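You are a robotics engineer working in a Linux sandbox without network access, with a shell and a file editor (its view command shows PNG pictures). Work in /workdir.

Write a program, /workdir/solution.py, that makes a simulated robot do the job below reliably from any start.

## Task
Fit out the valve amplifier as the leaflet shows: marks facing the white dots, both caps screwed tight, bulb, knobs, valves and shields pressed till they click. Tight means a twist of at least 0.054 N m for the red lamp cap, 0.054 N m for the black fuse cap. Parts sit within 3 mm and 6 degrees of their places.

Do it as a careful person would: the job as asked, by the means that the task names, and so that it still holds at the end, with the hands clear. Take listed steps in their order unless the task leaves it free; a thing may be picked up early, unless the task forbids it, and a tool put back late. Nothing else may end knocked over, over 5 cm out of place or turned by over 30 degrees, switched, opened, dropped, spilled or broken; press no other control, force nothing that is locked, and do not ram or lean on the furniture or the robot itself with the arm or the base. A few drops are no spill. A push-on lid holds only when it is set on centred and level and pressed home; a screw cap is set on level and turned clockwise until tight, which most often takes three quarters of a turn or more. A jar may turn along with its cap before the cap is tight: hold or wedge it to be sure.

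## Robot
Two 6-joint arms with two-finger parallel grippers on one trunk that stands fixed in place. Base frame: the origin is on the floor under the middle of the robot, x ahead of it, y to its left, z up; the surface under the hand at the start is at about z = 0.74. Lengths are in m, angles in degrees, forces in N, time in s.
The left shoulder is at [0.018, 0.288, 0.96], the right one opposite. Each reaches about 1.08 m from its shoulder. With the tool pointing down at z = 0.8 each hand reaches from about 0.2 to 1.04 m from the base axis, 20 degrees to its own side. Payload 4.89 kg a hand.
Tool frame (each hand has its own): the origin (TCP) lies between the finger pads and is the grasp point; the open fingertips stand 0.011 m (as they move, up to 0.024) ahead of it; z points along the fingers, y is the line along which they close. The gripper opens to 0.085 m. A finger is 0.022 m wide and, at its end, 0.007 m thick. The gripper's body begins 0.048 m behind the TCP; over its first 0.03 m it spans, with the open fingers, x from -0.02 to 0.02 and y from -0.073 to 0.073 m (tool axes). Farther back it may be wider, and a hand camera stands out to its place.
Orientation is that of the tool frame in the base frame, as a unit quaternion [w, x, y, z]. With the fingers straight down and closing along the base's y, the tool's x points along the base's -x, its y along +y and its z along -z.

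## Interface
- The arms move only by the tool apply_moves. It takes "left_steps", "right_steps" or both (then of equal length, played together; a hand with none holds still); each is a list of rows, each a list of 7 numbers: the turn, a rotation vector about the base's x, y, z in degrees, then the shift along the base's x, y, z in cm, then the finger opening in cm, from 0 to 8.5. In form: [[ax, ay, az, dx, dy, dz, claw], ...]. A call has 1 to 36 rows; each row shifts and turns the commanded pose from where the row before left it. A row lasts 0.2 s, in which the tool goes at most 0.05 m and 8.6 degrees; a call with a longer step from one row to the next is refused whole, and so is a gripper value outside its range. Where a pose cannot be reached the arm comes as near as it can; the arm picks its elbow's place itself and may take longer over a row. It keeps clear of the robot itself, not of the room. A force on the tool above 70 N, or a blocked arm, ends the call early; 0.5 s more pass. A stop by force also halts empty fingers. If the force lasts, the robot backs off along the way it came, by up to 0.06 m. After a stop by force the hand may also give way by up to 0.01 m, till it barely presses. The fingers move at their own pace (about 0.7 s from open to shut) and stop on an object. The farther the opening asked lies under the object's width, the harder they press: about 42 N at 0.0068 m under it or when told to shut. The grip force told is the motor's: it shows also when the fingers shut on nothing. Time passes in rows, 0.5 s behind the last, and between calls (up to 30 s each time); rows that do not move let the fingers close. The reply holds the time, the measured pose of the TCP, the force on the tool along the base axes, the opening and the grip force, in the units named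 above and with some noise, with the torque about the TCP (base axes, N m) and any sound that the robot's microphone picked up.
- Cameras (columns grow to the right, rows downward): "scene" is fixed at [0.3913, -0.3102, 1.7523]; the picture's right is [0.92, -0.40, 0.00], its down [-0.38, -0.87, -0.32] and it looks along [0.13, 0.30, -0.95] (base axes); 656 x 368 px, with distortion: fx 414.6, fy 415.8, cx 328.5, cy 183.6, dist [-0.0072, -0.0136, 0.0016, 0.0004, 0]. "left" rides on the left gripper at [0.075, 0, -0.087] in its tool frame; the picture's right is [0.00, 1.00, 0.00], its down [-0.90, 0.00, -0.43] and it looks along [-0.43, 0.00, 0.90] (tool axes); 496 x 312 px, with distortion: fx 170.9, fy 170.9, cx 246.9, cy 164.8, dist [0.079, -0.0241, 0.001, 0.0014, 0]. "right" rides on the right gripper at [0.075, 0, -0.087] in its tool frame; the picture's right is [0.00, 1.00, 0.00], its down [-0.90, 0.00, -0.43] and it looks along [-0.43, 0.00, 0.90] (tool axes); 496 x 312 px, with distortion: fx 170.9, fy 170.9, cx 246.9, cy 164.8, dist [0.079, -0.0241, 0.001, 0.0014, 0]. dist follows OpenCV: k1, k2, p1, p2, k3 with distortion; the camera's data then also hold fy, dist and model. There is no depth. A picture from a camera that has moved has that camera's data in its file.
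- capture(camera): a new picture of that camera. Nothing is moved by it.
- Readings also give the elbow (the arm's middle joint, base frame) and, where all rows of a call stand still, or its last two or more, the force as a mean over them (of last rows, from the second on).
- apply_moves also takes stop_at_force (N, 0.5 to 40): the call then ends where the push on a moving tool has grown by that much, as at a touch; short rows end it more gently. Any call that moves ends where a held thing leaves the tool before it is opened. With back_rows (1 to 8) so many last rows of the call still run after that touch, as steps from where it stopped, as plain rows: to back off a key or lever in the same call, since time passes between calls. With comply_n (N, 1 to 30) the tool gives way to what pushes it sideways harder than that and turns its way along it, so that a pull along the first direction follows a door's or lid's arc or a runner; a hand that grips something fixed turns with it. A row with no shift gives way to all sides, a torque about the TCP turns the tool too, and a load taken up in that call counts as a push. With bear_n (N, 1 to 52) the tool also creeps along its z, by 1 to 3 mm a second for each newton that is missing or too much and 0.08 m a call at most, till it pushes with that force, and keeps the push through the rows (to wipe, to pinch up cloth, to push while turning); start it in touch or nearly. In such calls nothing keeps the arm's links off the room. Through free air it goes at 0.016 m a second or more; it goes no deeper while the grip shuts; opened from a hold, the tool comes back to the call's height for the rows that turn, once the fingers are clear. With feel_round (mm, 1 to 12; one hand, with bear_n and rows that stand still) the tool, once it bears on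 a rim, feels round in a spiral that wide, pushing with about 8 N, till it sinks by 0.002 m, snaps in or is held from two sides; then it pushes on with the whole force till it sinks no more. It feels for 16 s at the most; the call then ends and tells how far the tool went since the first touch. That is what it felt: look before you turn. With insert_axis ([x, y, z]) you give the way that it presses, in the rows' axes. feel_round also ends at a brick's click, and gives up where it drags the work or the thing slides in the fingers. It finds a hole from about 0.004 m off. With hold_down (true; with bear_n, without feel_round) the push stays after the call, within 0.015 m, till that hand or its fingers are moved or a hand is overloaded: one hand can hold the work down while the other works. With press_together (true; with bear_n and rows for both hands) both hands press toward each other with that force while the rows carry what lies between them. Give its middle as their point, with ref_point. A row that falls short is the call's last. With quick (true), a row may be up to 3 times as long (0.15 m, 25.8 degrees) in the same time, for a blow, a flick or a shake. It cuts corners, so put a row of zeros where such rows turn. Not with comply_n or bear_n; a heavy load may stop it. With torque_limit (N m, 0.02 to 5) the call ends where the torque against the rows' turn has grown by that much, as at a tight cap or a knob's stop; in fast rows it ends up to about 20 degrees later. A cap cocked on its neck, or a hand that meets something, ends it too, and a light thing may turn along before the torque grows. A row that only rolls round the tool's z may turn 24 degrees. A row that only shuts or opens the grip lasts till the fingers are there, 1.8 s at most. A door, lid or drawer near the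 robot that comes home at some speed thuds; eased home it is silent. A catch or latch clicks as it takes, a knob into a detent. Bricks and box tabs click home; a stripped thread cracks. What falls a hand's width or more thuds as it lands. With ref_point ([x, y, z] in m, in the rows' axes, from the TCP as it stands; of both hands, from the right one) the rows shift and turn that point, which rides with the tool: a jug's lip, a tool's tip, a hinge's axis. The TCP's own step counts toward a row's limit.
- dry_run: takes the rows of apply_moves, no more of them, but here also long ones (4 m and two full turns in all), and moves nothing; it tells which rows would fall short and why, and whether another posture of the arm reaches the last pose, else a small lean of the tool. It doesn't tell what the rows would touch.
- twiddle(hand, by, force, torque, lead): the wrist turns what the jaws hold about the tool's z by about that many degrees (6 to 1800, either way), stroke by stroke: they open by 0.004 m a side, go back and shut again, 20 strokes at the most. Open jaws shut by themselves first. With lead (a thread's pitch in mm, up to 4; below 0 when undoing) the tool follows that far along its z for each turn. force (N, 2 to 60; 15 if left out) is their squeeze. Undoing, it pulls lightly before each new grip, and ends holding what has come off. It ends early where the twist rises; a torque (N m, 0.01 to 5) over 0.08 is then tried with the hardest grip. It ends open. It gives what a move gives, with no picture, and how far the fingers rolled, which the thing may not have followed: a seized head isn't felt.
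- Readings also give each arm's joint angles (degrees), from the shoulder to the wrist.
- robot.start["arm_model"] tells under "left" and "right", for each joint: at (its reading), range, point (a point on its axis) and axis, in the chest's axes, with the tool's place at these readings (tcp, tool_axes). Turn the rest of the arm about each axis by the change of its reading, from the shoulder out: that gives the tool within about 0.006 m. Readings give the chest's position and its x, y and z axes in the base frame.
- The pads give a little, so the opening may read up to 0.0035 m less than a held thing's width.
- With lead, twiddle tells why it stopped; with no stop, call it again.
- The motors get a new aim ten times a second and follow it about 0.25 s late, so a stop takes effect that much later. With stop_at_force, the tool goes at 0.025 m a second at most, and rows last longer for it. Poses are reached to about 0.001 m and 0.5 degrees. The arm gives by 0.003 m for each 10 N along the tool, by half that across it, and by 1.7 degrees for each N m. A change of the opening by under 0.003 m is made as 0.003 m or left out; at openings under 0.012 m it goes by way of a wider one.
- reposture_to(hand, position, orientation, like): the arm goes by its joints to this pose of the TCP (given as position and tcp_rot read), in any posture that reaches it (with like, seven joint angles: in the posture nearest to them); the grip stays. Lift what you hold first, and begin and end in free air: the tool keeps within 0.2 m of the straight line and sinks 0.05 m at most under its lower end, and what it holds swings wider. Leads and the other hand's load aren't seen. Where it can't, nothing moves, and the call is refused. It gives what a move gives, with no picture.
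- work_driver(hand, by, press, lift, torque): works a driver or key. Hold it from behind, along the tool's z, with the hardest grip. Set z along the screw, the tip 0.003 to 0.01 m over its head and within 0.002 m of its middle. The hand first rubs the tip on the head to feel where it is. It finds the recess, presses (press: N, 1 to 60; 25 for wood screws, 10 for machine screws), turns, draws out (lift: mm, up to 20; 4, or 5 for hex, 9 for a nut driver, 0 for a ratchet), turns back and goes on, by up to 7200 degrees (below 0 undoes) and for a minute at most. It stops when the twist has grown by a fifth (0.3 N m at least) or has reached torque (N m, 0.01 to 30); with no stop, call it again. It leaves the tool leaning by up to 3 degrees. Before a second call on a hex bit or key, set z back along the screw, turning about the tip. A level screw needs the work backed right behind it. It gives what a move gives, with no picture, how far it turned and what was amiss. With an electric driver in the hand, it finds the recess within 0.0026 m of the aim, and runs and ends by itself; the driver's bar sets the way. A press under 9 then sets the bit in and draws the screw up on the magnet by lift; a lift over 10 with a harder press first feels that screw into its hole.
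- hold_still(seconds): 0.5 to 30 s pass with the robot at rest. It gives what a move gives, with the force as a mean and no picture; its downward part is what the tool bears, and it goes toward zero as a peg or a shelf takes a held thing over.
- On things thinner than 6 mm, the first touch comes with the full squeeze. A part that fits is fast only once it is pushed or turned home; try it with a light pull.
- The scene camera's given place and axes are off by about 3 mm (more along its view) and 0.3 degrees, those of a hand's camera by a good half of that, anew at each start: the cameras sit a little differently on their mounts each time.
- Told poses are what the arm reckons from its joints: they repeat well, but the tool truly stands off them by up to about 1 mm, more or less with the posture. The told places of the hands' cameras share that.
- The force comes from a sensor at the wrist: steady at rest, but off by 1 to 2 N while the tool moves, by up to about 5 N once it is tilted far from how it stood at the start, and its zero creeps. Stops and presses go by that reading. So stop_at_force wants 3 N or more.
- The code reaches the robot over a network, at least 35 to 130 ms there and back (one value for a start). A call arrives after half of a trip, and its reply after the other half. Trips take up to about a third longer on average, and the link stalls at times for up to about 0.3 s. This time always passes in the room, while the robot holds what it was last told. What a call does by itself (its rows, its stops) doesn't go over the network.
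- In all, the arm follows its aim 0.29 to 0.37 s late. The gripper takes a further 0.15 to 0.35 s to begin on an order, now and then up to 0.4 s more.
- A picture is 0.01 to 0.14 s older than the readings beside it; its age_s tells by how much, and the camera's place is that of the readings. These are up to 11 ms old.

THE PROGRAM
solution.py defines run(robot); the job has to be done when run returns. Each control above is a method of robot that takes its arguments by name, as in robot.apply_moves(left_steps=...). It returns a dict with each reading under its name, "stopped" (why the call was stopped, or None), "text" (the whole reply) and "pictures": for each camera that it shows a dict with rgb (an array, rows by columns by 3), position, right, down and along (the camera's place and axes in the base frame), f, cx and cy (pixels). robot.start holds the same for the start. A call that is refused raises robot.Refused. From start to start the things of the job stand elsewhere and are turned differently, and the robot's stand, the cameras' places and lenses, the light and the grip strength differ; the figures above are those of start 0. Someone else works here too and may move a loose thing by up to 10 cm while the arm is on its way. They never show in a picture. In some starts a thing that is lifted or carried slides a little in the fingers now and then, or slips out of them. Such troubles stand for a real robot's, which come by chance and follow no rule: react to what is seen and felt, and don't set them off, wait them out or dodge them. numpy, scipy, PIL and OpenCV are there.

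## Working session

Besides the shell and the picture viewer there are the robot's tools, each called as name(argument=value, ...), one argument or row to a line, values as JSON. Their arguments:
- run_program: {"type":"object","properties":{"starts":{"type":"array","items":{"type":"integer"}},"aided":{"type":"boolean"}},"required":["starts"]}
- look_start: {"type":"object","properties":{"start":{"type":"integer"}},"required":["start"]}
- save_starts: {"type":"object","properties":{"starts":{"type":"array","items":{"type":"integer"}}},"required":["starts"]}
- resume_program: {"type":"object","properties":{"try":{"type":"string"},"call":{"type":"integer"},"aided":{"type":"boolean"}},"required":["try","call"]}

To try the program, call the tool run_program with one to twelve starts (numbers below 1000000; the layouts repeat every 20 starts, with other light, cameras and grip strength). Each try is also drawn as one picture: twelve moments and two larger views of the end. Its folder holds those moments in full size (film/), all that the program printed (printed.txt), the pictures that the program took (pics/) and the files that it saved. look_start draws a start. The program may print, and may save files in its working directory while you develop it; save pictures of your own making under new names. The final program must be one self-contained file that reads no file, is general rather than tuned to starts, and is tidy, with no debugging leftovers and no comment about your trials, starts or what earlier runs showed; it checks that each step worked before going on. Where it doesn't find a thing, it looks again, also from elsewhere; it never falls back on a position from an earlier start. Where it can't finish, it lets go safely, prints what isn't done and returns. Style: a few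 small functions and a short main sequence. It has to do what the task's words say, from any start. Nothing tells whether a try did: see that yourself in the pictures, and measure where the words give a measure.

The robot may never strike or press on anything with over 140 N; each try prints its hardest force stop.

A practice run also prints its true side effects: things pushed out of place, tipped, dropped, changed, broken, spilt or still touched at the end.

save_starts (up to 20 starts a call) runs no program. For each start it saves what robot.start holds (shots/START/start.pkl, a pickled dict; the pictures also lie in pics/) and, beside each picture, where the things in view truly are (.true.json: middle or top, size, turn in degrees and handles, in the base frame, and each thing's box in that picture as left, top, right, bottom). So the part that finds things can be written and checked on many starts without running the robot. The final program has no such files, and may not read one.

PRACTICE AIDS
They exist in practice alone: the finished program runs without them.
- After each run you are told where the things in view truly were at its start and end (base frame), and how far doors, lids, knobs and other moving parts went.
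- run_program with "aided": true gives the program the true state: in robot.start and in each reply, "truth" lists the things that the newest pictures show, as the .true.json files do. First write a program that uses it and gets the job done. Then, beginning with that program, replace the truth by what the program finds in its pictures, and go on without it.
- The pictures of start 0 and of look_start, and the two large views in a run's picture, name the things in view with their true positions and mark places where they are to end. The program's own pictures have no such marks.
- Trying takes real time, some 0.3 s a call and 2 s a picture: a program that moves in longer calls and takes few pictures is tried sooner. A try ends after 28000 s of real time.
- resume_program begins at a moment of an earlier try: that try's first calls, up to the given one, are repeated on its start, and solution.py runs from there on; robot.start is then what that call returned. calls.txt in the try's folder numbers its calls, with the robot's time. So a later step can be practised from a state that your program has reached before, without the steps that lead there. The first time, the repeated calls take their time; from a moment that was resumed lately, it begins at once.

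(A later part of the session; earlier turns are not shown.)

```bash
cd /workdir && ls && wc src/*.py
```

```text
__pycache__
ba0.py
c1.py
c2.py
c3.py
cams0.pkl
d1.py
d2.py
d3.py
d4.py
d5.py
d6.py
data
dev.py
drops.py
e1.py
e2.py
e3.py
e4.py
e5.py
ed.py
geo.py
he0_left.npy
ins.py
lab.py
lab2.py
lg.sh
mc.py
mc2.py
mk.sh
mont.py
off.py
old_bench.py
old_parts.py
pics
runs
sets.py
shots
slips.py
sol.py
sol_v1.py
sol_v2.py
solution.py
src
src_ctx5
src_ctx6
src_ctx7
st.py
st2.py
start0
summ.py
sv.py
t1.py
t10.py
t11.py
t12.py
t13.py
t14.py
t15.py
t2.py
t3.py
t4.py
t5.py
t6.py
t7.py
t8.py
t9.py
tp.py
tp2.py
tp3.py
tp4.py
up.py
v
w1.py
w2.py
w3.py
wrap.py
  276  1468 11905 src/1_base.py
  177  1206  8853 src/2_parts.py
  296  1881 16140 src/3_bench.py
  210  1414 11316 src/4_find.py
  259  1592 12819 src/5_hands.py
  306  1441 12277 src/6_job.py
 1524  9002 73310 total
```

```bash
cd /workdir && cat src/1_base.py src/2_parts.py src/3_bench.py
```

```text
"""Fits out the valve amplifier as its leaflet shows.

Lengths are in metres and angles in degrees. Places on the amplifier are given as (u, v): u runs
from its row of sockets to the back, v to the left. A part's own lengths run from its foot, the
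end that goes into or onto the amplifier, to its head.
"""
from functools import lru_cache
from itertools import product
from typing import Callable, NamedTuple

import cv2
import numpy as np
from scipy.ndimage import grey_dilation
from scipy.optimize import LinearConstraint, least_squares, milp
from scipy.spatial.transform import Rotation

TABLE = 0.74
DECK = TABLE + 0.0503
UP = np.array([0.0, 0.0, 1.0])
WIDE = 0.085
DOTS = [(-0.0373, 0.126 - 0.042 * i) for i in range(5)] + [(-0.0234, v) for v in (-0.02, -0.071, -0.124)]


class Trouble(Exception):
    """A step did not work."""


# ---------------------------------------------------------------- geometry

def wrap(angle):
    return (angle + 180) % 360 - 180


def level(angle):
    """The level unit vector of a heading."""
    angle = np.radians(angle)
    return np.stack([np.cos(angle), np.sin(angle), np.zeros_like(angle)], -1)


def heading(vector):
    return np.degrees(np.arctan2(vector[..., 1], vector[..., 0]))


def at_height(places, z):
    return np.concatenate([places, np.full_like(places[..., :1], z)], -1)


def grid(*axes):
    return np.stack(np.meshgrid(*axes, indexing="ij"), -1)


def disc(radius):
    return cv2.getStructuringElement(cv2.MORPH_ELLIPSE, (2 * round(radius) + 1,) * 2)


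def peak(image):
    return np.unravel_index(image.argmax(), image.shape)


class Pose(NamedTuple):
    """Zero yaw has the camera toward the robot. Tilt points the fingers to its side, lean lifts one finger."""
    at: np.ndarray
    yaw: float = 0.0
    tilt: float = 0.0
    lean: float = 0.0

    @property
    def axes(self):
        angles = np.stack([self.yaw, self.lean, self.tilt], -1)
        return Rotation.from_euler("ZXY", angles, degrees=True).as_matrix() * [-1, 1, -1]

    def carrying(self, point):
        """The pose that has a point of the tool where this one has its grasp point."""
        return self._replace(at=self.at - self.axes @ point)

    def raised(self, by):
        return self._replace(at=self.at + by * UP)


def fingertip(opening):
    """How far the fingertips stand ahead of the grasp point."""
    return np.sqrt(0.0575 ** 2 - (opening / 2 - 0.0057) ** 2) - 0.033


@lru_cache(maxsize=64)
def gripper_boxes(opening):
    """The gripper as boxes of surface points in the tool frame, the fingers' four first."""
    y, z = opening / 2, fingertip(opening)
    pairs = [(0.011, y, y + 0.008, z - 0.014, z), (0.011, y, y + 0.012, z - 0.04, z - 0.014),
             (0.014, y, y + 0.031, z - 0.06, z - 0.04), (0.02, y, max(y + 0.031, 0.06), -0.07, z - 0.06)]
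    boxes = [(-x, x, side * a, side * b, c, d) for x, a, b, c, d in pairs for side in (1, -1)]
    boxes += [(-0.02, 0.02, -0.073, 0.073, -0.1, -0.055), (-0.038, 0.038, -0.04, 0.04, -0.15, -0.085),
              (-0.055, -0.03, -0.03, 0.03, -0.126, -0.084), (0.03, 0.098, -0.025, 0.025, -0.13, -0.085)]
    result = []
    for i, box in enumerate(boxes):
        spans = zip(box[::2], box[1::2])
        points = grid(*[np.linspace(a, b, 2 + int(abs(b - a) / (0.005 if i < 6 else 0.01))) for a, b in spans])
        skin = np.ones(points.shape[:3], bool)
        skin[1:-1, 1:-1, 1:-1] = False
        result.append(points[skin])
    return result


# ---------------------------------------------------------------- pictures

def camera_axes(picture):
    return Rotation.from_matrix(np.transpose([picture[name] for name in ("right", "down", "along")]))


class View:
    """A hand camera's picture. The mount is the camera's offset from the grasp point and its turn, in its told axes."""

    def __init__(self, picture, pose, opening, mount, arm):
        self.picture, self.pose, self.opening, self.arm = picture, pose, opening, arm
        self.rgb = np.asarray(picture["rgb"], np.float32)[..., :3]
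        self.free = np.ones(self.rgb.shape[:2], np.float32)
        self.remount(mount)
        self.hide(pose.at + box @ pose.axes.T for box in gripper_boxes(round(opening, 3))[:9])

    def hide(self, solids):
        for points in solids:
            outline = cv2.convexHull(self.project(points).astype(np.int32))
            cv2.fillConvexPoly(self.free, outline, 0)
            cv2.polylines(self.free, [outline], True, 0, 2)

    def remount(self, mount):
        told = camera_axes(self.picture)
        self.at = self.pose.at + told.apply(mount[:3])
        self.axes = (told * Rotation.from_rotvec(mount[3:])).as_matrix()

    def project(self, points):
        lens = self.picture
        local = (points - self.at) @ self.axes
        x, y = np.moveaxis(local[..., :2] / np.maximum(local[..., 2:], 1e-3), -1, 0).clip(-3, 3)
        k1, k2, p1, p2 = lens["dist"][:4]
        r2 = np.minimum(x * x + y * y, 3.2)
        radial = 1 + k1 * r2 + k2 * r2 * r2
        return np.stack([lens["f"] * (x * radial + 2 * p1 * x * y + p2 * (r2 + 2 * x * x)) + lens["cx"],
                         lens["fy"] * (y * radial + 2 * p2 * x * y + p1 * (r2 + 2 * y * y)) + lens["cy"]], -1)

    def sample(self, points, *images):
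        """What each image holds where a 2-D array of points shows."""
        pixels = self.project(points).astype(np.float32)
        return [cv2.remap(image, pixels, None, cv2.INTER_LINEAR) for image in images]


# ---------------------------------------------------------------- arms

class Arm:
    def __init__(self, robot, side):
        self.robot, self.side, self.reply = robot, side, robot.start
        self.sign = 1 if side == "left" else -1
        self.base = np.array([0.06, 0.42 * self.sign, 0.96])
        self.home = Pose(np.array([0.28, 0.82 * self.sign, 1.05]))
        self.opening = WIDE
        picture = robot.start["pictures"][side]
        self.mount = np.append(camera_axes(picture).inv().apply(picture["position"] - self.pose.at), np.zeros(3))
        self.amp = None
        self.barred = [(self.base * [1, -1, 1], 0.36)]
        self.held = None
        self.clicked = False

    @property
    def axes(self):
        return Rotation.from_quat(np.roll(self.reply[self.side + "_tcp_rot"], -1)).as_matrix()

    @property
    def pose(self):
        yaw, lean, tilt = Rotation.from_matrix(self.axes * [-1, 1, -1]).as_euler("ZXY", degrees=True)
        return Pose(np.array(self.reply[self.side + "_position"]), yaw, tilt, lean)

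    @property
    def width(self):
        return self.reply[self.side + "_gripper_width"]

    @property
    def tips(self):
        """The height of the fingertips' lowest corner."""
        return self.pose.at[2] + fingertip(self.width) * self.axes[2, 2] - 0.011 * abs(self.axes[2, 0])

    @property
    def holds(self):
        """Whether the part that was taken up is between the fingers."""
        held = self.held
        return bool(held) and held.width - 0.003 < self.width < max(held.width, 2 * held.part.kind.radius) + 0.003

    def bearing(self, pose):
        """The heading of the plane in which the arm's links move."""
        wrist = pose.at - 0.2418 * pose.axes[..., 2] - self.base
        offset = np.arcsin(np.minimum(0.134 / np.hypot(wrist[..., 0], wrist[..., 1]), 1))
        return heading(wrist) + self.sign * np.degrees(offset)

    def links(self, poses):
        """Points along the middle of forearm and wrist for an array of poses, and which are in reach."""
        axes, bearing = poses.axes, self.bearing(poses)
        ahead, left = level(bearing), level(bearing + 90)
        wrist = poses.at - 0.2418 * axes[..., 2]
        link = np.cross(axes[..., 2], left)
        link /= np.linalg.norm(link, axis=-1, keepdims=True)
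        knee = wrist - 0.1 * link
        out, rise = ((knee - self.base) * ahead).sum(-1), knee[:, 2] - self.base[2]
        span = np.hypot(out, rise)
        slope = np.arctan2(rise, out) + np.arccos(np.clip((span ** 2 + 0.027) / (0.85 * span), -1, 1))
        elbow = self.base + 0.425 * (np.cos(slope)[:, None] * ahead + np.sin(slope)[:, None] * UP)
        chain = [elbow, knee + 0.127 * self.sign * left, knee, wrist, wrist + 0.07 * axes[..., 2]]
        points = [a + t * (b - a) for a, b in zip(chain, chain[1:]) for t in np.linspace(0, 1, 6)]
        wound_up = (axes[..., 0] * link).sum(-1) > np.cos(np.radians(9))
        barred = np.any([np.linalg.norm(wrist - centre, axis=-1) < radius for centre, radius in self.barred], 0)
        return np.stack(points, 1), (0.25 < span) & (span < 0.79) & (self.sign * wrist[:, 1] > -0.28) & ~wound_up & ~barred

    def winding(self, pose):
        """A pose's yaw, counted the way round that the wrist can turn to it."""
        return self.bearing(pose) + wrap(pose.yaw - self.bearing(pose))

    def between(self, start, end, step=0.04):
        """Poses a row apart on the straight way."""
        first, last = self.winding(start), self.winding(end)
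        turn = np.hypot(last - first, end.tilt - start.tilt) + abs(end.lean - start.lean)
        count = 1 + int(max(turn / 7.5, np.linalg.norm(end.at - start.at) / step))
        return Pose(*(np.linspace(a, b, count + 1) for a, b in zip(start._replace(yaw=first), end._replace(yaw=last))))

    def call(self, control, **arguments):
        self.reply = {**self.reply, **getattr(self.robot, control)(**arguments)}
        self.clicked = self.clicked or "snap" in self.reply["text"]
        return self.reply

    def rows(self, rows, **options):
        """Plays rows of turn and shift. Tells whether they were stopped."""
        rows = [[*map(float, row[:3]), *(100 * float(x) for x in row[3:]), 100 * float(self.opening)] for row in rows]
        for i in range(0, len(rows), 36):
            if self.call("apply_moves", **{self.side + "_steps": rows[i:i + 36]}, **options)["stopped"]:
                return True
        return False

    def move(self, *poses, step=0.04, **options):
        rows, start, axes = [], self.pose, self.axes
        for end in poses:
            way = self.between(start, end, step)
            frames = Rotation.from_matrix([axes, *way.axes[1:]])
            turns = (frames[1:] * frames[:-1].inv()).as_rotvec(degrees=True)
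            rows += [*np.hstack([turns, np.diff(way.at, axis=0)]), np.zeros(6)]
            start, axes = end, end.axes
        return self.rows(rows[:-1], **options)

    def settle(self, pose):
        """Takes out what the joints fall short by. Where that is much, the wrist keeps away from then on."""
        for _ in range(4):
            miss = pose.at - self.pose.at
            if np.linalg.norm(miss) > 0.005:
                self.barred.append((pose.at - 0.2418 * pose.axes[:, 2], 0.04))
                raise Trouble("the arm does not get there")
            if np.linalg.norm(miss) > 0.0005:
                self.rows([[0, 0, 0, *(0.6 * miss)]])

    def turn_to(self, yaw):
        """Turns the upright hand on the spot, as far toward a yaw as the wrist goes."""
        bearing = self.bearing(self.pose)
        angle = bearing + np.clip(wrap(yaw - bearing), -160, 160) - self.winding(self.pose)
        count = 1 + int(abs(angle) / 7.5)
        self.rows([[0, 0, angle / count, 0, 0, 0]] * count)

    def lower(self, depth, force=4):
        """Goes straight down till it touches. Tells whether it did."""
        return self.rows([[0, 0, 0, 0, 0, -0.001]] * max(1, round(depth / 0.001)), stop_at_force=force)

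    def bear(self, force, **options):
        """Presses straight down."""
        self.rows(np.zeros((5, 6)), bear_n=force, insert_axis=[0, 0, -1], **options)

    def grip(self, opening):
        self.opening = float(np.clip(opening, 0, WIDE))
        self.rows(np.zeros((2, 6)))

    def look(self):
        picture = self.call("capture", camera=self.side)["pictures"][self.side]
        return View(picture, self.pose, self.width, self.mount, self)


# ---------------------------------------------------------------- the parts

# Tones against the mat: brightness in the middle and at the edge, redness, blueness, and glints.
BLACK = (-0.52, -1.1, 0.03, -0.01, 0.05)
GLASS = (-0.56, -0.5, 0, -0.02, 0.1)
PINS = (-0.55, -0.1, 0.03, -0.05, 0.2)
GETTER = (-0.05, -0.23, 0.05, -0.01, 0.14)
STEEL = (0.62, -0.25, 0.02, 0, 0.02)
BRICK = (-0.2, -0.62, 0.77, -0.14, 0.04)
RED = (-0.4, -0.6, 1.1, -0.03, 0.05)
CREAM = (0.54, 0.1, 0.06, -0.14, 0.05)
WHITE = (0.55, 0.25, 0.03, -0.06, 0.06)
BRASS = (-0.2, -0.3, 0.15, -0.46, 0.13)
SLIM = (0.1, 0, 0.02, -0.06, 0.25)
TONE_WEIGHTS = np.float32([1, 1.5, 1.5, 2.5])


class Kind(NamedTuple):
    """A kind of part. Its bands are (end, radius, tone) in mm from the foot.

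    At rest on the mat its middle is at a height and its axis has a pitch. The fingers find it so
    wide, and their tips go to the hold, a length from the foot.
    """
    name: str
    height: float
    pitch: float
    width: float
    hold: float
    bands: tuple

    @property
    def length(self):
        return self.bands[-1][0] / 1000

    @property
    def radius(self):
        return max(band[1] for band in self.bands) / 1000


FUSE = Kind("fuse", 0.003, 0, 0.0062, 0.02, ((32, 3, SLIM),))
BULB = Kind("bulb", 0.0051, 3, 0.0105, 0.0105, ((13, 4.5, BRASS), (27, 5.5, WHITE)))
FUSE_CAP = Kind("fuse cap", 0.0094, 0, 0.0197, 0.0115, ((23, 9.5, BLACK),))
LAMP_CAP = Kind("lamp cap", 0.0103, -4, 0.0195, 0.017, ((10, 11, STEEL), (29, 10, RED)))
CREAM_KNOB = Kind("cream knob", 0.009, 90, 0.0183, 0.006, ((3.5, 12.7, CREAM), (18, 9.6, CREAM)))
BLACK_KNOB = Kind("black knob", 0.009, 90, 0.0183, 0.006, ((3.5, 12.7, BLACK), (18, 9.6, BLACK)))
SMALL = Kind("small valve", 0.0104, 0, 0.021, 0.027, ((8.5, 7, PINS), (45.5, 10.4, GLASS), (53, 6.5, GETTER)))
SHIELD = Kind("shield", 0.0145, 0, 0.0283, 0.034, ((59, 14.3, STEEL),))
RECTIFIER = Kind("rectifier", 0.0164, 0, 0.0324, 0.056,
                 ((7.5, 10, PINS), (34, 16, BRICK), (83, 16.3, GLASS), (93, 9.5, GETTER)))
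POWER = Kind("power valve", 0.0156, -2, 0.0283, 0.052,
             ((10, 10, PINS), (36, 16, BLACK), (73, 14.2, GLASS), (81, 9, GETTER)))
KNOBS = (CREAM_KNOB, BLACK_KNOB)
TOPPLED_PITCHES = ((FUSE_CAP, 90), (LAMP_CAP, 90), (CREAM_KNOB, -9), (CREAM_KNOB, -90), (BLACK_KNOB, -9))


class Part(NamedTuple):
    """The heading is that from foot to head; of an upright knob, that of its mark."""
    kind: Kind
    middle: np.ndarray
    heading: float
    pitch: float
    fit: float = 1.0

    @property
    def axis(self):
        return np.cos(np.radians(self.pitch)) * level(self.heading) + np.sin(np.radians(self.pitch)) * UP

    @property
    def in_wood(self):
        """Whether it stands in the fuse's block or in the rack."""
        return self.pitch == 90 and self.kind in (FUSE, SMALL, POWER, RECTIFIER)

    @property
    def toppled(self):
        return self.pitch != self.kind.pitch and not self.in_wood

    @property
    def on_deck(self):
        return self.middle[2] > DECK + 0.002 and not self.in_wood

    def point(self, length):
        return self.middle + np.multiply.outer(length - self.kind.length / 2, self.axis)
< truncated lines 361-490 >
...   below, free = view.sample(at_height(PLACES[area], TABLE), tone, view.free)
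    tone, mat = tone - np.median(below[(free * table[area] > 0.99) & (np.abs(below[..., 1:]).max(-1) < 0.25)], 0), 0
    for spread in (0.3, 0.2, 0.12):
        weight = view.free * np.exp(-0.5 * (((tone - mat) / np.float32([spread, 0.06, 0.06])) ** 2).sum(-1))
        sums = cv2.resize(np.dstack([tone * weight[..., None], weight]), None, fx=0.25, fy=0.25,
                          interpolation=cv2.INTER_AREA)
        sums = cv2.GaussianBlur(sums, (0, 0), 1.2 / (view.at[2] - TABLE))
        mat = cv2.resize(sums[..., :3] / (sums[..., 3:] + 0.005), tone.shape[1::-1])
    return tone - mat


class Plan:
    """The table as seen from above, in tones, pieced together from views."""

    def __init__(self):
        self.tones = np.zeros((*CELLS, 4), np.float32)
        self.weights = np.full(CELLS, 1e-4, np.float32)

    def add(self, views, table):
        """Each view counts most straight below its camera, and there replaces what was seen before."""
        self.weights = np.minimum(self.weights, 0.02)
        for view in views:
            height = view.at[2] - TABLE
            area = window(view.at, 0.9 * height)
            tone, free = view.sample(at_height(halved(area), TABLE + 0.012), tones_of(view, table), view.free)
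            plain = cv2.morphologyEx(tone[..., 0], cv2.MORPH_OPEN, disc(3))
            glints = cv2.GaussianBlur(np.minimum(tone[..., 0] - plain, 0.3), (0, 0), 1.5)
            tone, free = (cv2.resize(image, None, fx=0.5, fy=0.5, interpolation=cv2.INTER_AREA)
                          for image in (np.dstack([plain, tone[..., 1:], glints]), free))
            weight = (free > 0.99) * np.exp(-((PLACES[area] - view.at[:2]) ** 2).sum(-1) / (0.3 * height) ** 2)
            self.weights[area] += weight
            self.tones[area] += (tone - self.tones[area]) * (weight / self.weights[area])[..., None]

    def wipe(self, part):
        self.tones[cv2.dilate(footprint(part.solids()), disc(2)) > 0] = 0

    def wood(self):
        tan = (np.abs(self.tones[..., 1] - 0.21) < 0.1) & (np.abs(self.tones[..., 2] + 0.33) < 0.15)
        return cv2.morphologyEx(tan.astype(np.uint8), cv2.MORPH_OPEN, disc(2))

    def pieces(self, length, width):
        """The middle and heading of the wooden things of a size."""
        for outline in cv2.findContours(self.wood(), cv2.RETR_EXTERNAL, cv2.CHAIN_APPROX_NONE)[0]:
            middle, sides, angle = cv2.minAreaRect(np.ascontiguousarray(outline[..., ::-1]))
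            if np.abs(CELL * np.sort(sides) - [width, length]).max() < 0.18 * length:
                yield ORIGIN + CELL * np.array(middle), angle + 90 * (sides[1] > sides[0])

    def grey(self, darkest):
        light, colour = self.tones[..., 0], np.abs(self.tones[..., 1:3]).max(-1)
        return ((colour < 0.09) & (darkest < light) & (light < 0.2) & (self.weights > 3e-4)).astype(np.uint8)

    def mat(self, covered):
        """The mat, with an area where it is known to be covered, and with the gaps closed that things on it make."""
        bare = cv2.morphologyEx(self.grey(-0.2) * (self.tones[..., 3] < 0.03), cv2.MORPH_OPEN, disc(4))
        _, labels, stats, _ = cv2.connectedComponentsWithStats(bare)
        bare = np.isin(labels, 1 + np.flatnonzero(stats[1:, cv2.CC_STAT_AREA] > 0.008 / CELL ** 2))
        return cv2.morphologyEx(bare | covered, cv2.MORPH_CLOSE, np.ones((75, 75), np.uint8))

    def search(self, kinds, dropped, region):
        """What may be parts at rest in a region of the mat. Those of a kind that was dropped may have toppled."""
        if not region.any():
            return []
        tones = self.tones * (1 - cv2.dilate(self.wood(), disc(1)))[..., None]
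        column, row, width, height = cv2.boundingRect(cv2.dilate(region, np.ones((51, 51))))
        area = np.s_[row:row + height, column:column + width]
        places, wanted, found = PLACES[area], region[area], []
        toppled = [(kind, pitch) for kind, pitch in TOPPLED_PITCHES if kind in dropped and kind in kinds]
        for kind, pitch in [(kind, kind.pitch) for kind in dict.fromkeys(kinds)] + toppled:
            fits, headings = match(tones[area], kind, pitch, np.arange(0, 360, 12), CELL)
            fits *= wanted
            for _ in range(kinds.count(kind) + 5):
                best = peak(fits)
                if fits[best] > 0.5:
                    found.append(refine(tones, at_rest(kind, places[best], headings[best], pitch)))
                    fits[np.linalg.norm(places - places[best], axis=-1) < 1.5 * kind.radius] = 0
        return found


def refine(tones, part):
    """A roughly placed part's exact place and heading, tried both ways round."""
    area = window(part.middle, part.kind.length / 2 + 0.018)
    places, tones = halved(area), cv2.resize(tones[area], None, fx=2, fy=2, interpolation=cv2.INTER_CUBIC)
    angles = np.add.outer([0, 180], part.heading + np.arange(-9, 10, 2)).ravel() % 360
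    fits, headings = match(tones, part.kind, part.pitch, angles, CELL / 2)
    fits *= np.linalg.norm(places - part.middle[:2], axis=-1) < 0.007
    weights = (fits - fits.max() + 0.015).clip(0) * (np.abs(wrap(headings - headings[peak(fits)])) < 90)
    return at_rest(part.kind, np.tensordot(weights, places) / weights.sum(), headings[peak(fits)], part.pitch, fits.max())


class Obstacles:
    """A height map, grown by the room that the gripper and the arm want round them."""

    def __init__(self, heights, margin):
        self.near = cv2.dilate(heights, disc(margin / CELL))
        ball = 0.065 ** 2 - ((4 * CELL * grid(*[np.arange(-8, 9)] * 2)) ** 2).sum(-1)
        coarse = cv2.dilate(heights, disc(2))[2::4, 2::4]
        coarse = grey_dilation(coarse, footprint=ball > 0, structure=np.sqrt(ball.clip(0)))
        self.far = cv2.resize(coarse, CELLS[::-1])

    def room(self, arm, poses, opening, load=()):
        """For each of an array of poses, how far the tool could sink; NaN where it is out of reach."""
        boxes = [*gripper_boxes(round(opening, 3)), *load]
        margins = np.concatenate([np.full(len(box), 0 if i < 4 else 0.005) for i, box in enumerate(boxes)])
        points = poses.at[:, None] + np.concatenate(boxes) @ poses.axes.transpose(0, 2, 1)
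        links, in_reach = arm.links(poses)
        room = np.minimum((points[..., 2] - self.near[cell(points)] - margins).min(1),
                          (links[..., 2] - self.far[cell(links)]).min(1))
        return np.where(in_reach, room, np.nan)

    def free(self, arm, poses, opening):
        """Those of a list of poses that an arm can take."""
        room = self.room(arm, Pose(*map(np.array, zip(*poses))), opening)
        return [pose for pose, free in zip(poses, room >= 0) if free]


# ---------------------------------------------------------------- the bench

class Frame(NamedTuple):
    """The place of the amplifier, or of the middle of the leaflet's foot."""
    x: float
    y: float
    yaw: float

    def point(self, u, v, z=DECK):
        u, v, z = (np.asarray(value)[..., None] for value in (u, v, z))
        return [self.x, self.y, 0] + u * level(self.yaw) + v * level(self.yaw + 90) + z * UP

    def box(self, *spans):
        return self.point(*grid(*[np.linspace(*span, 5) for span in spans]).reshape(-1, 3).T)

    def map(self):
        """u and v of each cell of the bench."""
        return [(PLACES - self[:2]) @ level(self.yaw + turn)[:2] for turn in (0, 90)]


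class Bench:
    """What is known of the things on the table, and the arms' ways among them."""

    def __init__(self, robot):
        self.arms = [Arm(robot, "left"), Arm(robot, "right")]
        self.amp = self.leaflet = None
        self.plan = Plan()
        self.clutter = np.full(CELLS, TABLE + 0.12, np.float32)
        self.table = None
        self.candidates, self.parts, self.missed, self.dropped, self.loaded = [], [], [], [], []
        self.worker = self.arms[1]
        self.watched = self.laid = self.deck_view = None

    def solids(self, without=None):
        """The amplifier and what stands on it, but for one seat."""
        amp = self.amp
        solids = [amp.box((-0.087, 0.095), (-0.151, 0.151), (TABLE, DECK)),
                  amp.box((0.037, 0.088), (-0.128, -0.046), (DECK, DECK + 0.064)),
                  amp.box((0.04, 0.088), (-0.016, 0.109), (DECK, DECK + 0.053))]
        for seat in SEATS:
            top = min(other.clear for other in SEATS if other.shares_place(seat))
            if seat in self.loaded:
                top = (seat.inside if seat is self.loaded[-1] else seat.home) + seat.kind.length
            if not (without and without.shares_place(seat)):
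                ring = seat.kind.width / 2 * level(np.arange(0, 360, 30))
                solids.append(np.concatenate([amp.point(seat.u, seat.v, z) + ring for z in (DECK, top)]))
        return solids

    def heights(self, part=None, seat=None):
        """The height of everything, but for a part and a seat."""
        heights = self.clutter.copy()
        heights[:round(0.22 / CELL)] = 0.82
        others = self.parts + [other for other in self.candidates if other.in_wood]
        loose = [solid for other in others if other is not part for solid in other.solids()]
        for solid in loose + (self.solids(seat) if self.amp else []):
            np.maximum(heights, footprint([solid]) * np.float32(solid[:, 2].max()), out=heights)
        return heights

    def wanted(self):
        return [seat.kind for seat in SEATS if seat not in self.loaded]

    def misses(self, part):
        """How often the fingers have failed to find such a part there."""
        return sum(other.kind is part.kind and other.distance(part.middle) < 0.008 for other in self.missed)

    def take_in(self, views, centre, reach):
        """Brings the list of loose parts and the clutter up to date round a point."""
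        leaflet = self.leaflet.box((0, 0.15), (-0.21, 0.21), (TABLE, TABLE))
        leaflet = np.concatenate([leaflet, leaflet + 1.9 * np.outer((leaflet - leaflet[0]) @ level(self.leaflet.yaw), UP)])
        for view in views:
            view.hide([leaflet, *self.solids()])
        self.plan.add(views, footprint([self.amp.box((-0.22, 0.2), (-0.32, 0.4), (0, 0))]))
        mat = self.plan.mat(footprint(self.solids()))
        region = cv2.dilate(mat, disc(8)) * (np.linalg.norm(PLACES - centre[:2], axis=-1) < reach) * (self.backdrop() < 0.02)
        kept = [part for part in self.candidates if part.distance(centre) > reach - 0.005 or part.in_wood or part.on_deck]
        kinds = [kind for kind in self.wanted() if kind is not FUSE or not any(p.kind is FUSE and p.in_wood for p in kept)]
        self.candidates = kept + [part._replace(fit=part.fit * 0.87 ** self.misses(part))
                                  for part in self.plan.search(kinds, self.dropped, region)]
        self.parts = assign(self.candidates, self.wanted())
        self.map_clutter(mat)

    def backdrop(self):
        """The height of the sloping leaflets and the wall behind."""
        (u, v), (behind, along) = self.amp.map(), self.leaflet.map()
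        leaflets = np.maximum((behind + 0.004) * (np.abs(along) < 0.218), (u - 0.19) * ((v > 0.39) | (v < -0.55)))
        return np.maximum(2 * leaflets, u > 0.39)

    def map_clutter(self, mat):
        """What is neither mat nor part is taken as a finger high."""
        self.table = footprint([PLACES[mat > 0]])
        resting = footprint(solid for part in self.parts if not part.in_wood for solid in part.solids())
        known = self.plan.grey(-2) * cv2.dilate(mat, disc(8)) | cv2.dilate(resting, disc(1))
        beyond = CELL * cv2.distanceTransform(1 - self.table, cv2.DIST_L2, 3) * (self.amp.map()[0] > -0.2)
        rise = np.maximum(0.021 * self.table, (beyond - 0.04).clip(0, 0.08))
        rise *= cv2.morphologyEx(1 - known, cv2.MORPH_OPEN, disc(3))
        self.clutter = (TABLE + np.maximum(rise, self.backdrop())).astype(np.float32)

    def watcher(self, part):
        """The arm for which a part has just been looked at, if it has."""
        return self.watched[0] if self.watched and part.distance(self.watched[1]) < 0.012 else None

    def remove(self, part):
        self.plan.wipe(part)
        self.candidates = [other for other in self.candidates if not other.overlaps(part)]
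        self.parts = [other for other in self.parts if not other.overlaps(part)]
        self.watched = None

    def travel(self, arm, goal):
        """Up, across as low as is safe, and down to a pose, with the other arm out of the way."""
        for other in self.arms:
            if other is not arm and goal is not arm.home and np.linalg.norm(other.pose.at - other.home.at) > 0.02:
                self.travel(other, other.home)
        obstacles, start = Obstacles(self.heights(), 0.01), arm.pose
        load = [arm.held.in_tool(np.concatenate(arm.held.part.solids()))] if arm.held else []
        hub = np.array([0.48, 0.15 * arm.sign, DECK + 0.1])
        for via in ([], [start._replace(at=goal.at)], [goal._replace(at=start.at)],
                    [start._replace(at=hub), goal._replace(at=hub)],
                    [Pose(start.at, start.yaw), Pose(hub, start.yaw), Pose(hub, goal.yaw), Pose(goal.at, goal.yaw)]):
            corners = [start, *via, goal]
            way = Pose(*map(np.concatenate, zip(*(arm.between(a, b, 0.01) for a, b in zip(corners, corners[1:])))))
            top = np.nanmax(way.at[:, 2] - obstacles.room(arm, way, arm.opening, load)) + 0.01
            if arm.links(way)[1][3:].all() and top < DECK + 0.3:
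                break
        corners = [pose.raised(max(0, min(top, DECK + 0.3) - pose.at[2])) for pose in corners]
        if arm.move(*corners, goal, step=0.02 if arm.held else 0.04):
            raise Trouble(f"the arm was stopped on its way: {arm.reply['stopped']}")

    def look_from(self, eyes, yaws, arms=None):
        """A picture with the camera at the first of some points that an arm can bring it to."""
        obstacles = Obstacles(self.heights(), 0.012)
        for eye in np.atleast_2d(eyes):
            poses = [Pose(eye, yaw).carrying([0.075, 0, -0.087]) for yaw in yaws]
            for arm in arms or sorted(self.arms, key=lambda arm: np.linalg.norm(arm.base - eye)):
                for pose in obstacles.free(arm, poses, arm.opening):
                    self.travel(arm, pose)
                    return arm.look()
        return None

    def look_down(self, place, arm=None):
        """A picture from close above a place, or failing that from nearer the amplifier."""
        inward = level(heading(self.amp.point(-0.1, 0) - place))
        eyes = [at_height(place[:2], TABLE + height) + aside * inward
                for aside in (0, 0.04, 0.08) for height in (0.17, 0.21, 0.25)]
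        yaws = [0, 45, -45, 90, -90, 135, -135, 180]
        return (arm and self.look_from(eyes[:3], yaws, [arm])) or self.look_from(eyes, yaws)
```

```bash
cd /workdir && sed -n 80,177p src/2_parts.py; sed -n 1,40p src/3_bench.py
```

```text
    def on_deck(self):
        return self.middle[2] > DECK + 0.002 and not self.in_wood

    def point(self, length):
        return self.middle + np.multiply.outer(length - self.kind.length / 2, self.axis)

    def solids(self):
        """Points round both ends of each band."""
        side = level(self.heading + 90)
        ring = level(np.arange(0, 360, 30))[:, :2] @ [side, np.cross(self.axis, side)]
        starts = [0, *(band[0] for band in self.kind.bands)]
        return [np.concatenate([self.point(length / 1000) + radius / 1000 * ring for length in (start, end)])
                for start, (end, radius, _) in zip(starts, self.kind.bands)]

    def distance(self, point):
        return np.hypot(*(self.middle - point)[:2])

    def overlaps(self, other, scale=0.72):
        spines = [part.point(np.linspace(part.kind.radius, part.kind.length - part.kind.radius, 12))[:, :2]
                  for part in (self, other)]
        return np.linalg.norm(spines[0][:, None] - spines[1], axis=-1).min() < scale * (self.kind.radius + other.kind.radius)


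def at_rest(kind, place, angle, pitch, fit=1.0):
    height = kind.height if pitch == kind.pitch else kind.length / 2 if abs(pitch) == 90 else 0.011
    return Part(kind, at_height(place[:2], TABLE + height), angle, pitch, fit)


@lru_cache(maxsize=400)
def pattern(kind, pitch, angle, step):
    """A part as it looks from above with its shadow, and the weight of each point."""
    size = int((np.hypot(kind.length / 2, kind.radius) + 0.006) / step)
    offsets = 1000 * step * grid(*[np.arange(-size, size + 1)] * 2)
    along, across = offsets @ level(angle)[:2] + 500 * kind.length, np.abs(offsets @ level(angle + 90)[:2])
    bands, upright = kind.bands, abs(pitch) == 90
    if upright:
        ring = 8 * (pitch < 0)
        bands = [(1000 * kind.length, 1000 * kind.radius - ring + (pitch < 0), bands[-1][2])]
        along, across = 500 * kind.length, np.abs(np.linalg.norm(offsets, axis=-1) - ring)
    tone, cover, gloss, gap, start = 0, 0, 0, np.inf, 0
    for end, radius, (middle, edge, *colour) in bands:
        inside = np.minimum(np.minimum(along - start, end - along), radius - across)
        share, outward = (inside / 3 + 0.5).clip(0, 1), np.minimum(across / radius, 1) ** 2
        tone = tone + share[..., None] * np.stack(np.broadcast_arrays(middle + (edge - middle) * outward, *colour), -1)
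        cover, gloss, gap, start = cover + share, gloss + share * (1 - outward), np.minimum(gap, -inside), end
    tone[..., 0] -= (1 - cover) * (0.12 if upright else 0.35) * np.exp(-gap.clip(0) / 5)
    weight = ((7 - gap) / 4).clip(0, 1) * ((1 - 1.5 * gloss).clip(0.05) if upright and kind is BLACK_KNOB else 1)
    return (tone * TONE_WEIGHTS).astype(np.float32), (weight / weight.sum()).astype(np.float32)


def match(tones, kind, pitch, angles, step):
    """For each point of a picture from above, how well a part fits there (1 at best), and its best heading."""
    def mean(image, weight):
        return cv2.filter2D(image, -1, weight, borderType=cv2.BORDER_CONSTANT)

    tones, angles, fits = tones * TONE_WEIGHTS, angles[:1] if abs(pitch) == 90 else angles, []
    layers, power = cv2.split(tones), (tones ** 2).sum(-1)
    for angle in angles:
        tone, weight = pattern(kind, pitch, angle, step)
        light, own = mean(layers[0], weight), (tone[..., 0] * weight).sum()
        shared = sum(mean(layer, weight * tone[..., i]) for i, layer in enumerate(layers)) - 0.8 * light * own
        total = mean(power, weight) + (tone ** 2 * weight[..., None]).sum() - 0.8 * (light ** 2 + own ** 2)
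        fits.append(2 * shared / total)
    return np.max(fits, 0), angles[np.argmax(fits, 0)]


def assign(candidates, kinds):
    """The candidates that fit best, none on top of another and no more of a kind than is in the list."""
    if not candidates:
        return []
    each = np.eye(len(candidates))
    clashes = [each[i] + each[j] for i, a in enumerate(candidates) for j, b in enumerate(candidates[:i])
               if a.distance(b.middle) < 0.09 and a.overlaps(b)]
    same_kind = [[other.kind is part.kind for other in candidates] for part in candidates]
    limits = [1] * len(clashes) + [kinds.count(part.kind) for part in candidates]
    gains = np.array([np.log(0.4 / (1 - part.fit)) * part.kind.length * part.kind.radius for part in candidates])
    chosen = milp(-1e6 * gains, integrality=1, bounds=(0, 1),
                  constraints=LinearConstraint(np.array(clashes + same_kind, float), ub=limits)).x
    return [part for part, taken in zip(candidates, chosen) if taken > 0.5]


def find_mark(view, knob):
    """The heading of the line on a knob's top, if there is one. It may run a little beside the middle."""
    angles, aside, out = np.arange(0, 360, 2.0), np.linspace(-0.003, 0.003, 25), np.linspace(0.001, 0.0085, 12)
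    points = (knob.point(knob.kind.length) + level(angles + 90)[:, None, None] * aside[:, None, None]
              + level(angles)[:, None, None] * out[:, None])
    light, = view.sample(points.reshape(len(angles), -1, 3), np.log(view.rgb.mean(-1) + 12))
    light = light.reshape(points.shape[:3]) * (1 if knob.kind is BLACK_KNOB else -1)
    ridge = (light[:, 7:-7] - np.maximum(light[:, :-14], light[:, 14:])).mean(-1).max(-1)
    return heading((ridge - 0.8 * ridge.max()).clip(0) @ level(angles)) if ridge.max() > 0.2 else None


def like_getter(view, valve, end):
    """How much an end of a small valve looks like its smooth purple head rather than its row of pins."""
    points = valve.middle + end * np.linspace(0.018, 0.026, 17)[:, None] * valve.axis
    tone, = view.sample(points + np.linspace(-0.008, 0.008, 33)[:, None, None] * level(valve.heading + 90), np.log(view.rgb + 12))
    light = tone.mean((1, 2))
    return (tone[6:-6] @ [1, -2, 1]).mean() - 0.15 * np.abs(light[4:-4] - (light[:-8] + light[8:]) / 2).mean()


# ---------------------------------------------------------------- maps of the bench

CELL = 0.002
ORIGIN = np.array([0.0, -0.9])
CELLS = (650, 900)
PLACES = ORIGIN + CELL * grid(*map(np.arange, CELLS))


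def cell(points):
    """Row and column of points in a map of the bench."""
    index = np.rint((points[..., :2] - ORIGIN) / CELL).astype(int)
    return index[..., 0].clip(0, CELLS[0] - 1), index[..., 1].clip(0, CELLS[1] - 1)


def window(centre, reach):
    return tuple(map(slice, cell(centre - reach), cell(centre + reach)))


def halved(area):
    """The places of a window at half the cells' size."""
    return grid(*[(start + CELL * (np.arange(2 * span.start, 2 * span.stop) - 0.5) / 2)
                  for start, span in zip(ORIGIN, area)])


def footprint(solids):
    mask = np.zeros(CELLS, np.uint8)
    for points in solids:
        cv2.fillConvexPoly(mask, cv2.convexHull(np.stack(cell(points)[::-1], -1).astype(np.int32)), 1)
    return mask


def tones_of(view, table):
    """A picture's brightness, redness and blueness against those of the mat on the table, as logarithms."""
    tone, area = np.log(view.rgb + 12) @ np.float32([[0.33, 1, 0], [0.34, -1, -1], [0.33, 0, 1]]), window(view.at, 0.25)
    below, free = view.sample(at_height(PLACES[area], TABLE), tone, view.free)
    tone, mat = tone - np.median(below[(free * table[area] > 0.99) & (np.abs(below[..., 1:]).max(-1) < 0.25)], 0), 0
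    for spread in (0.3, 0.2, 0.12):
        weight = view.free * np.exp(-0.5 * (((tone - mat) / np.float32([spread, 0.06, 0.06])) ** 2).sum(-1))
```

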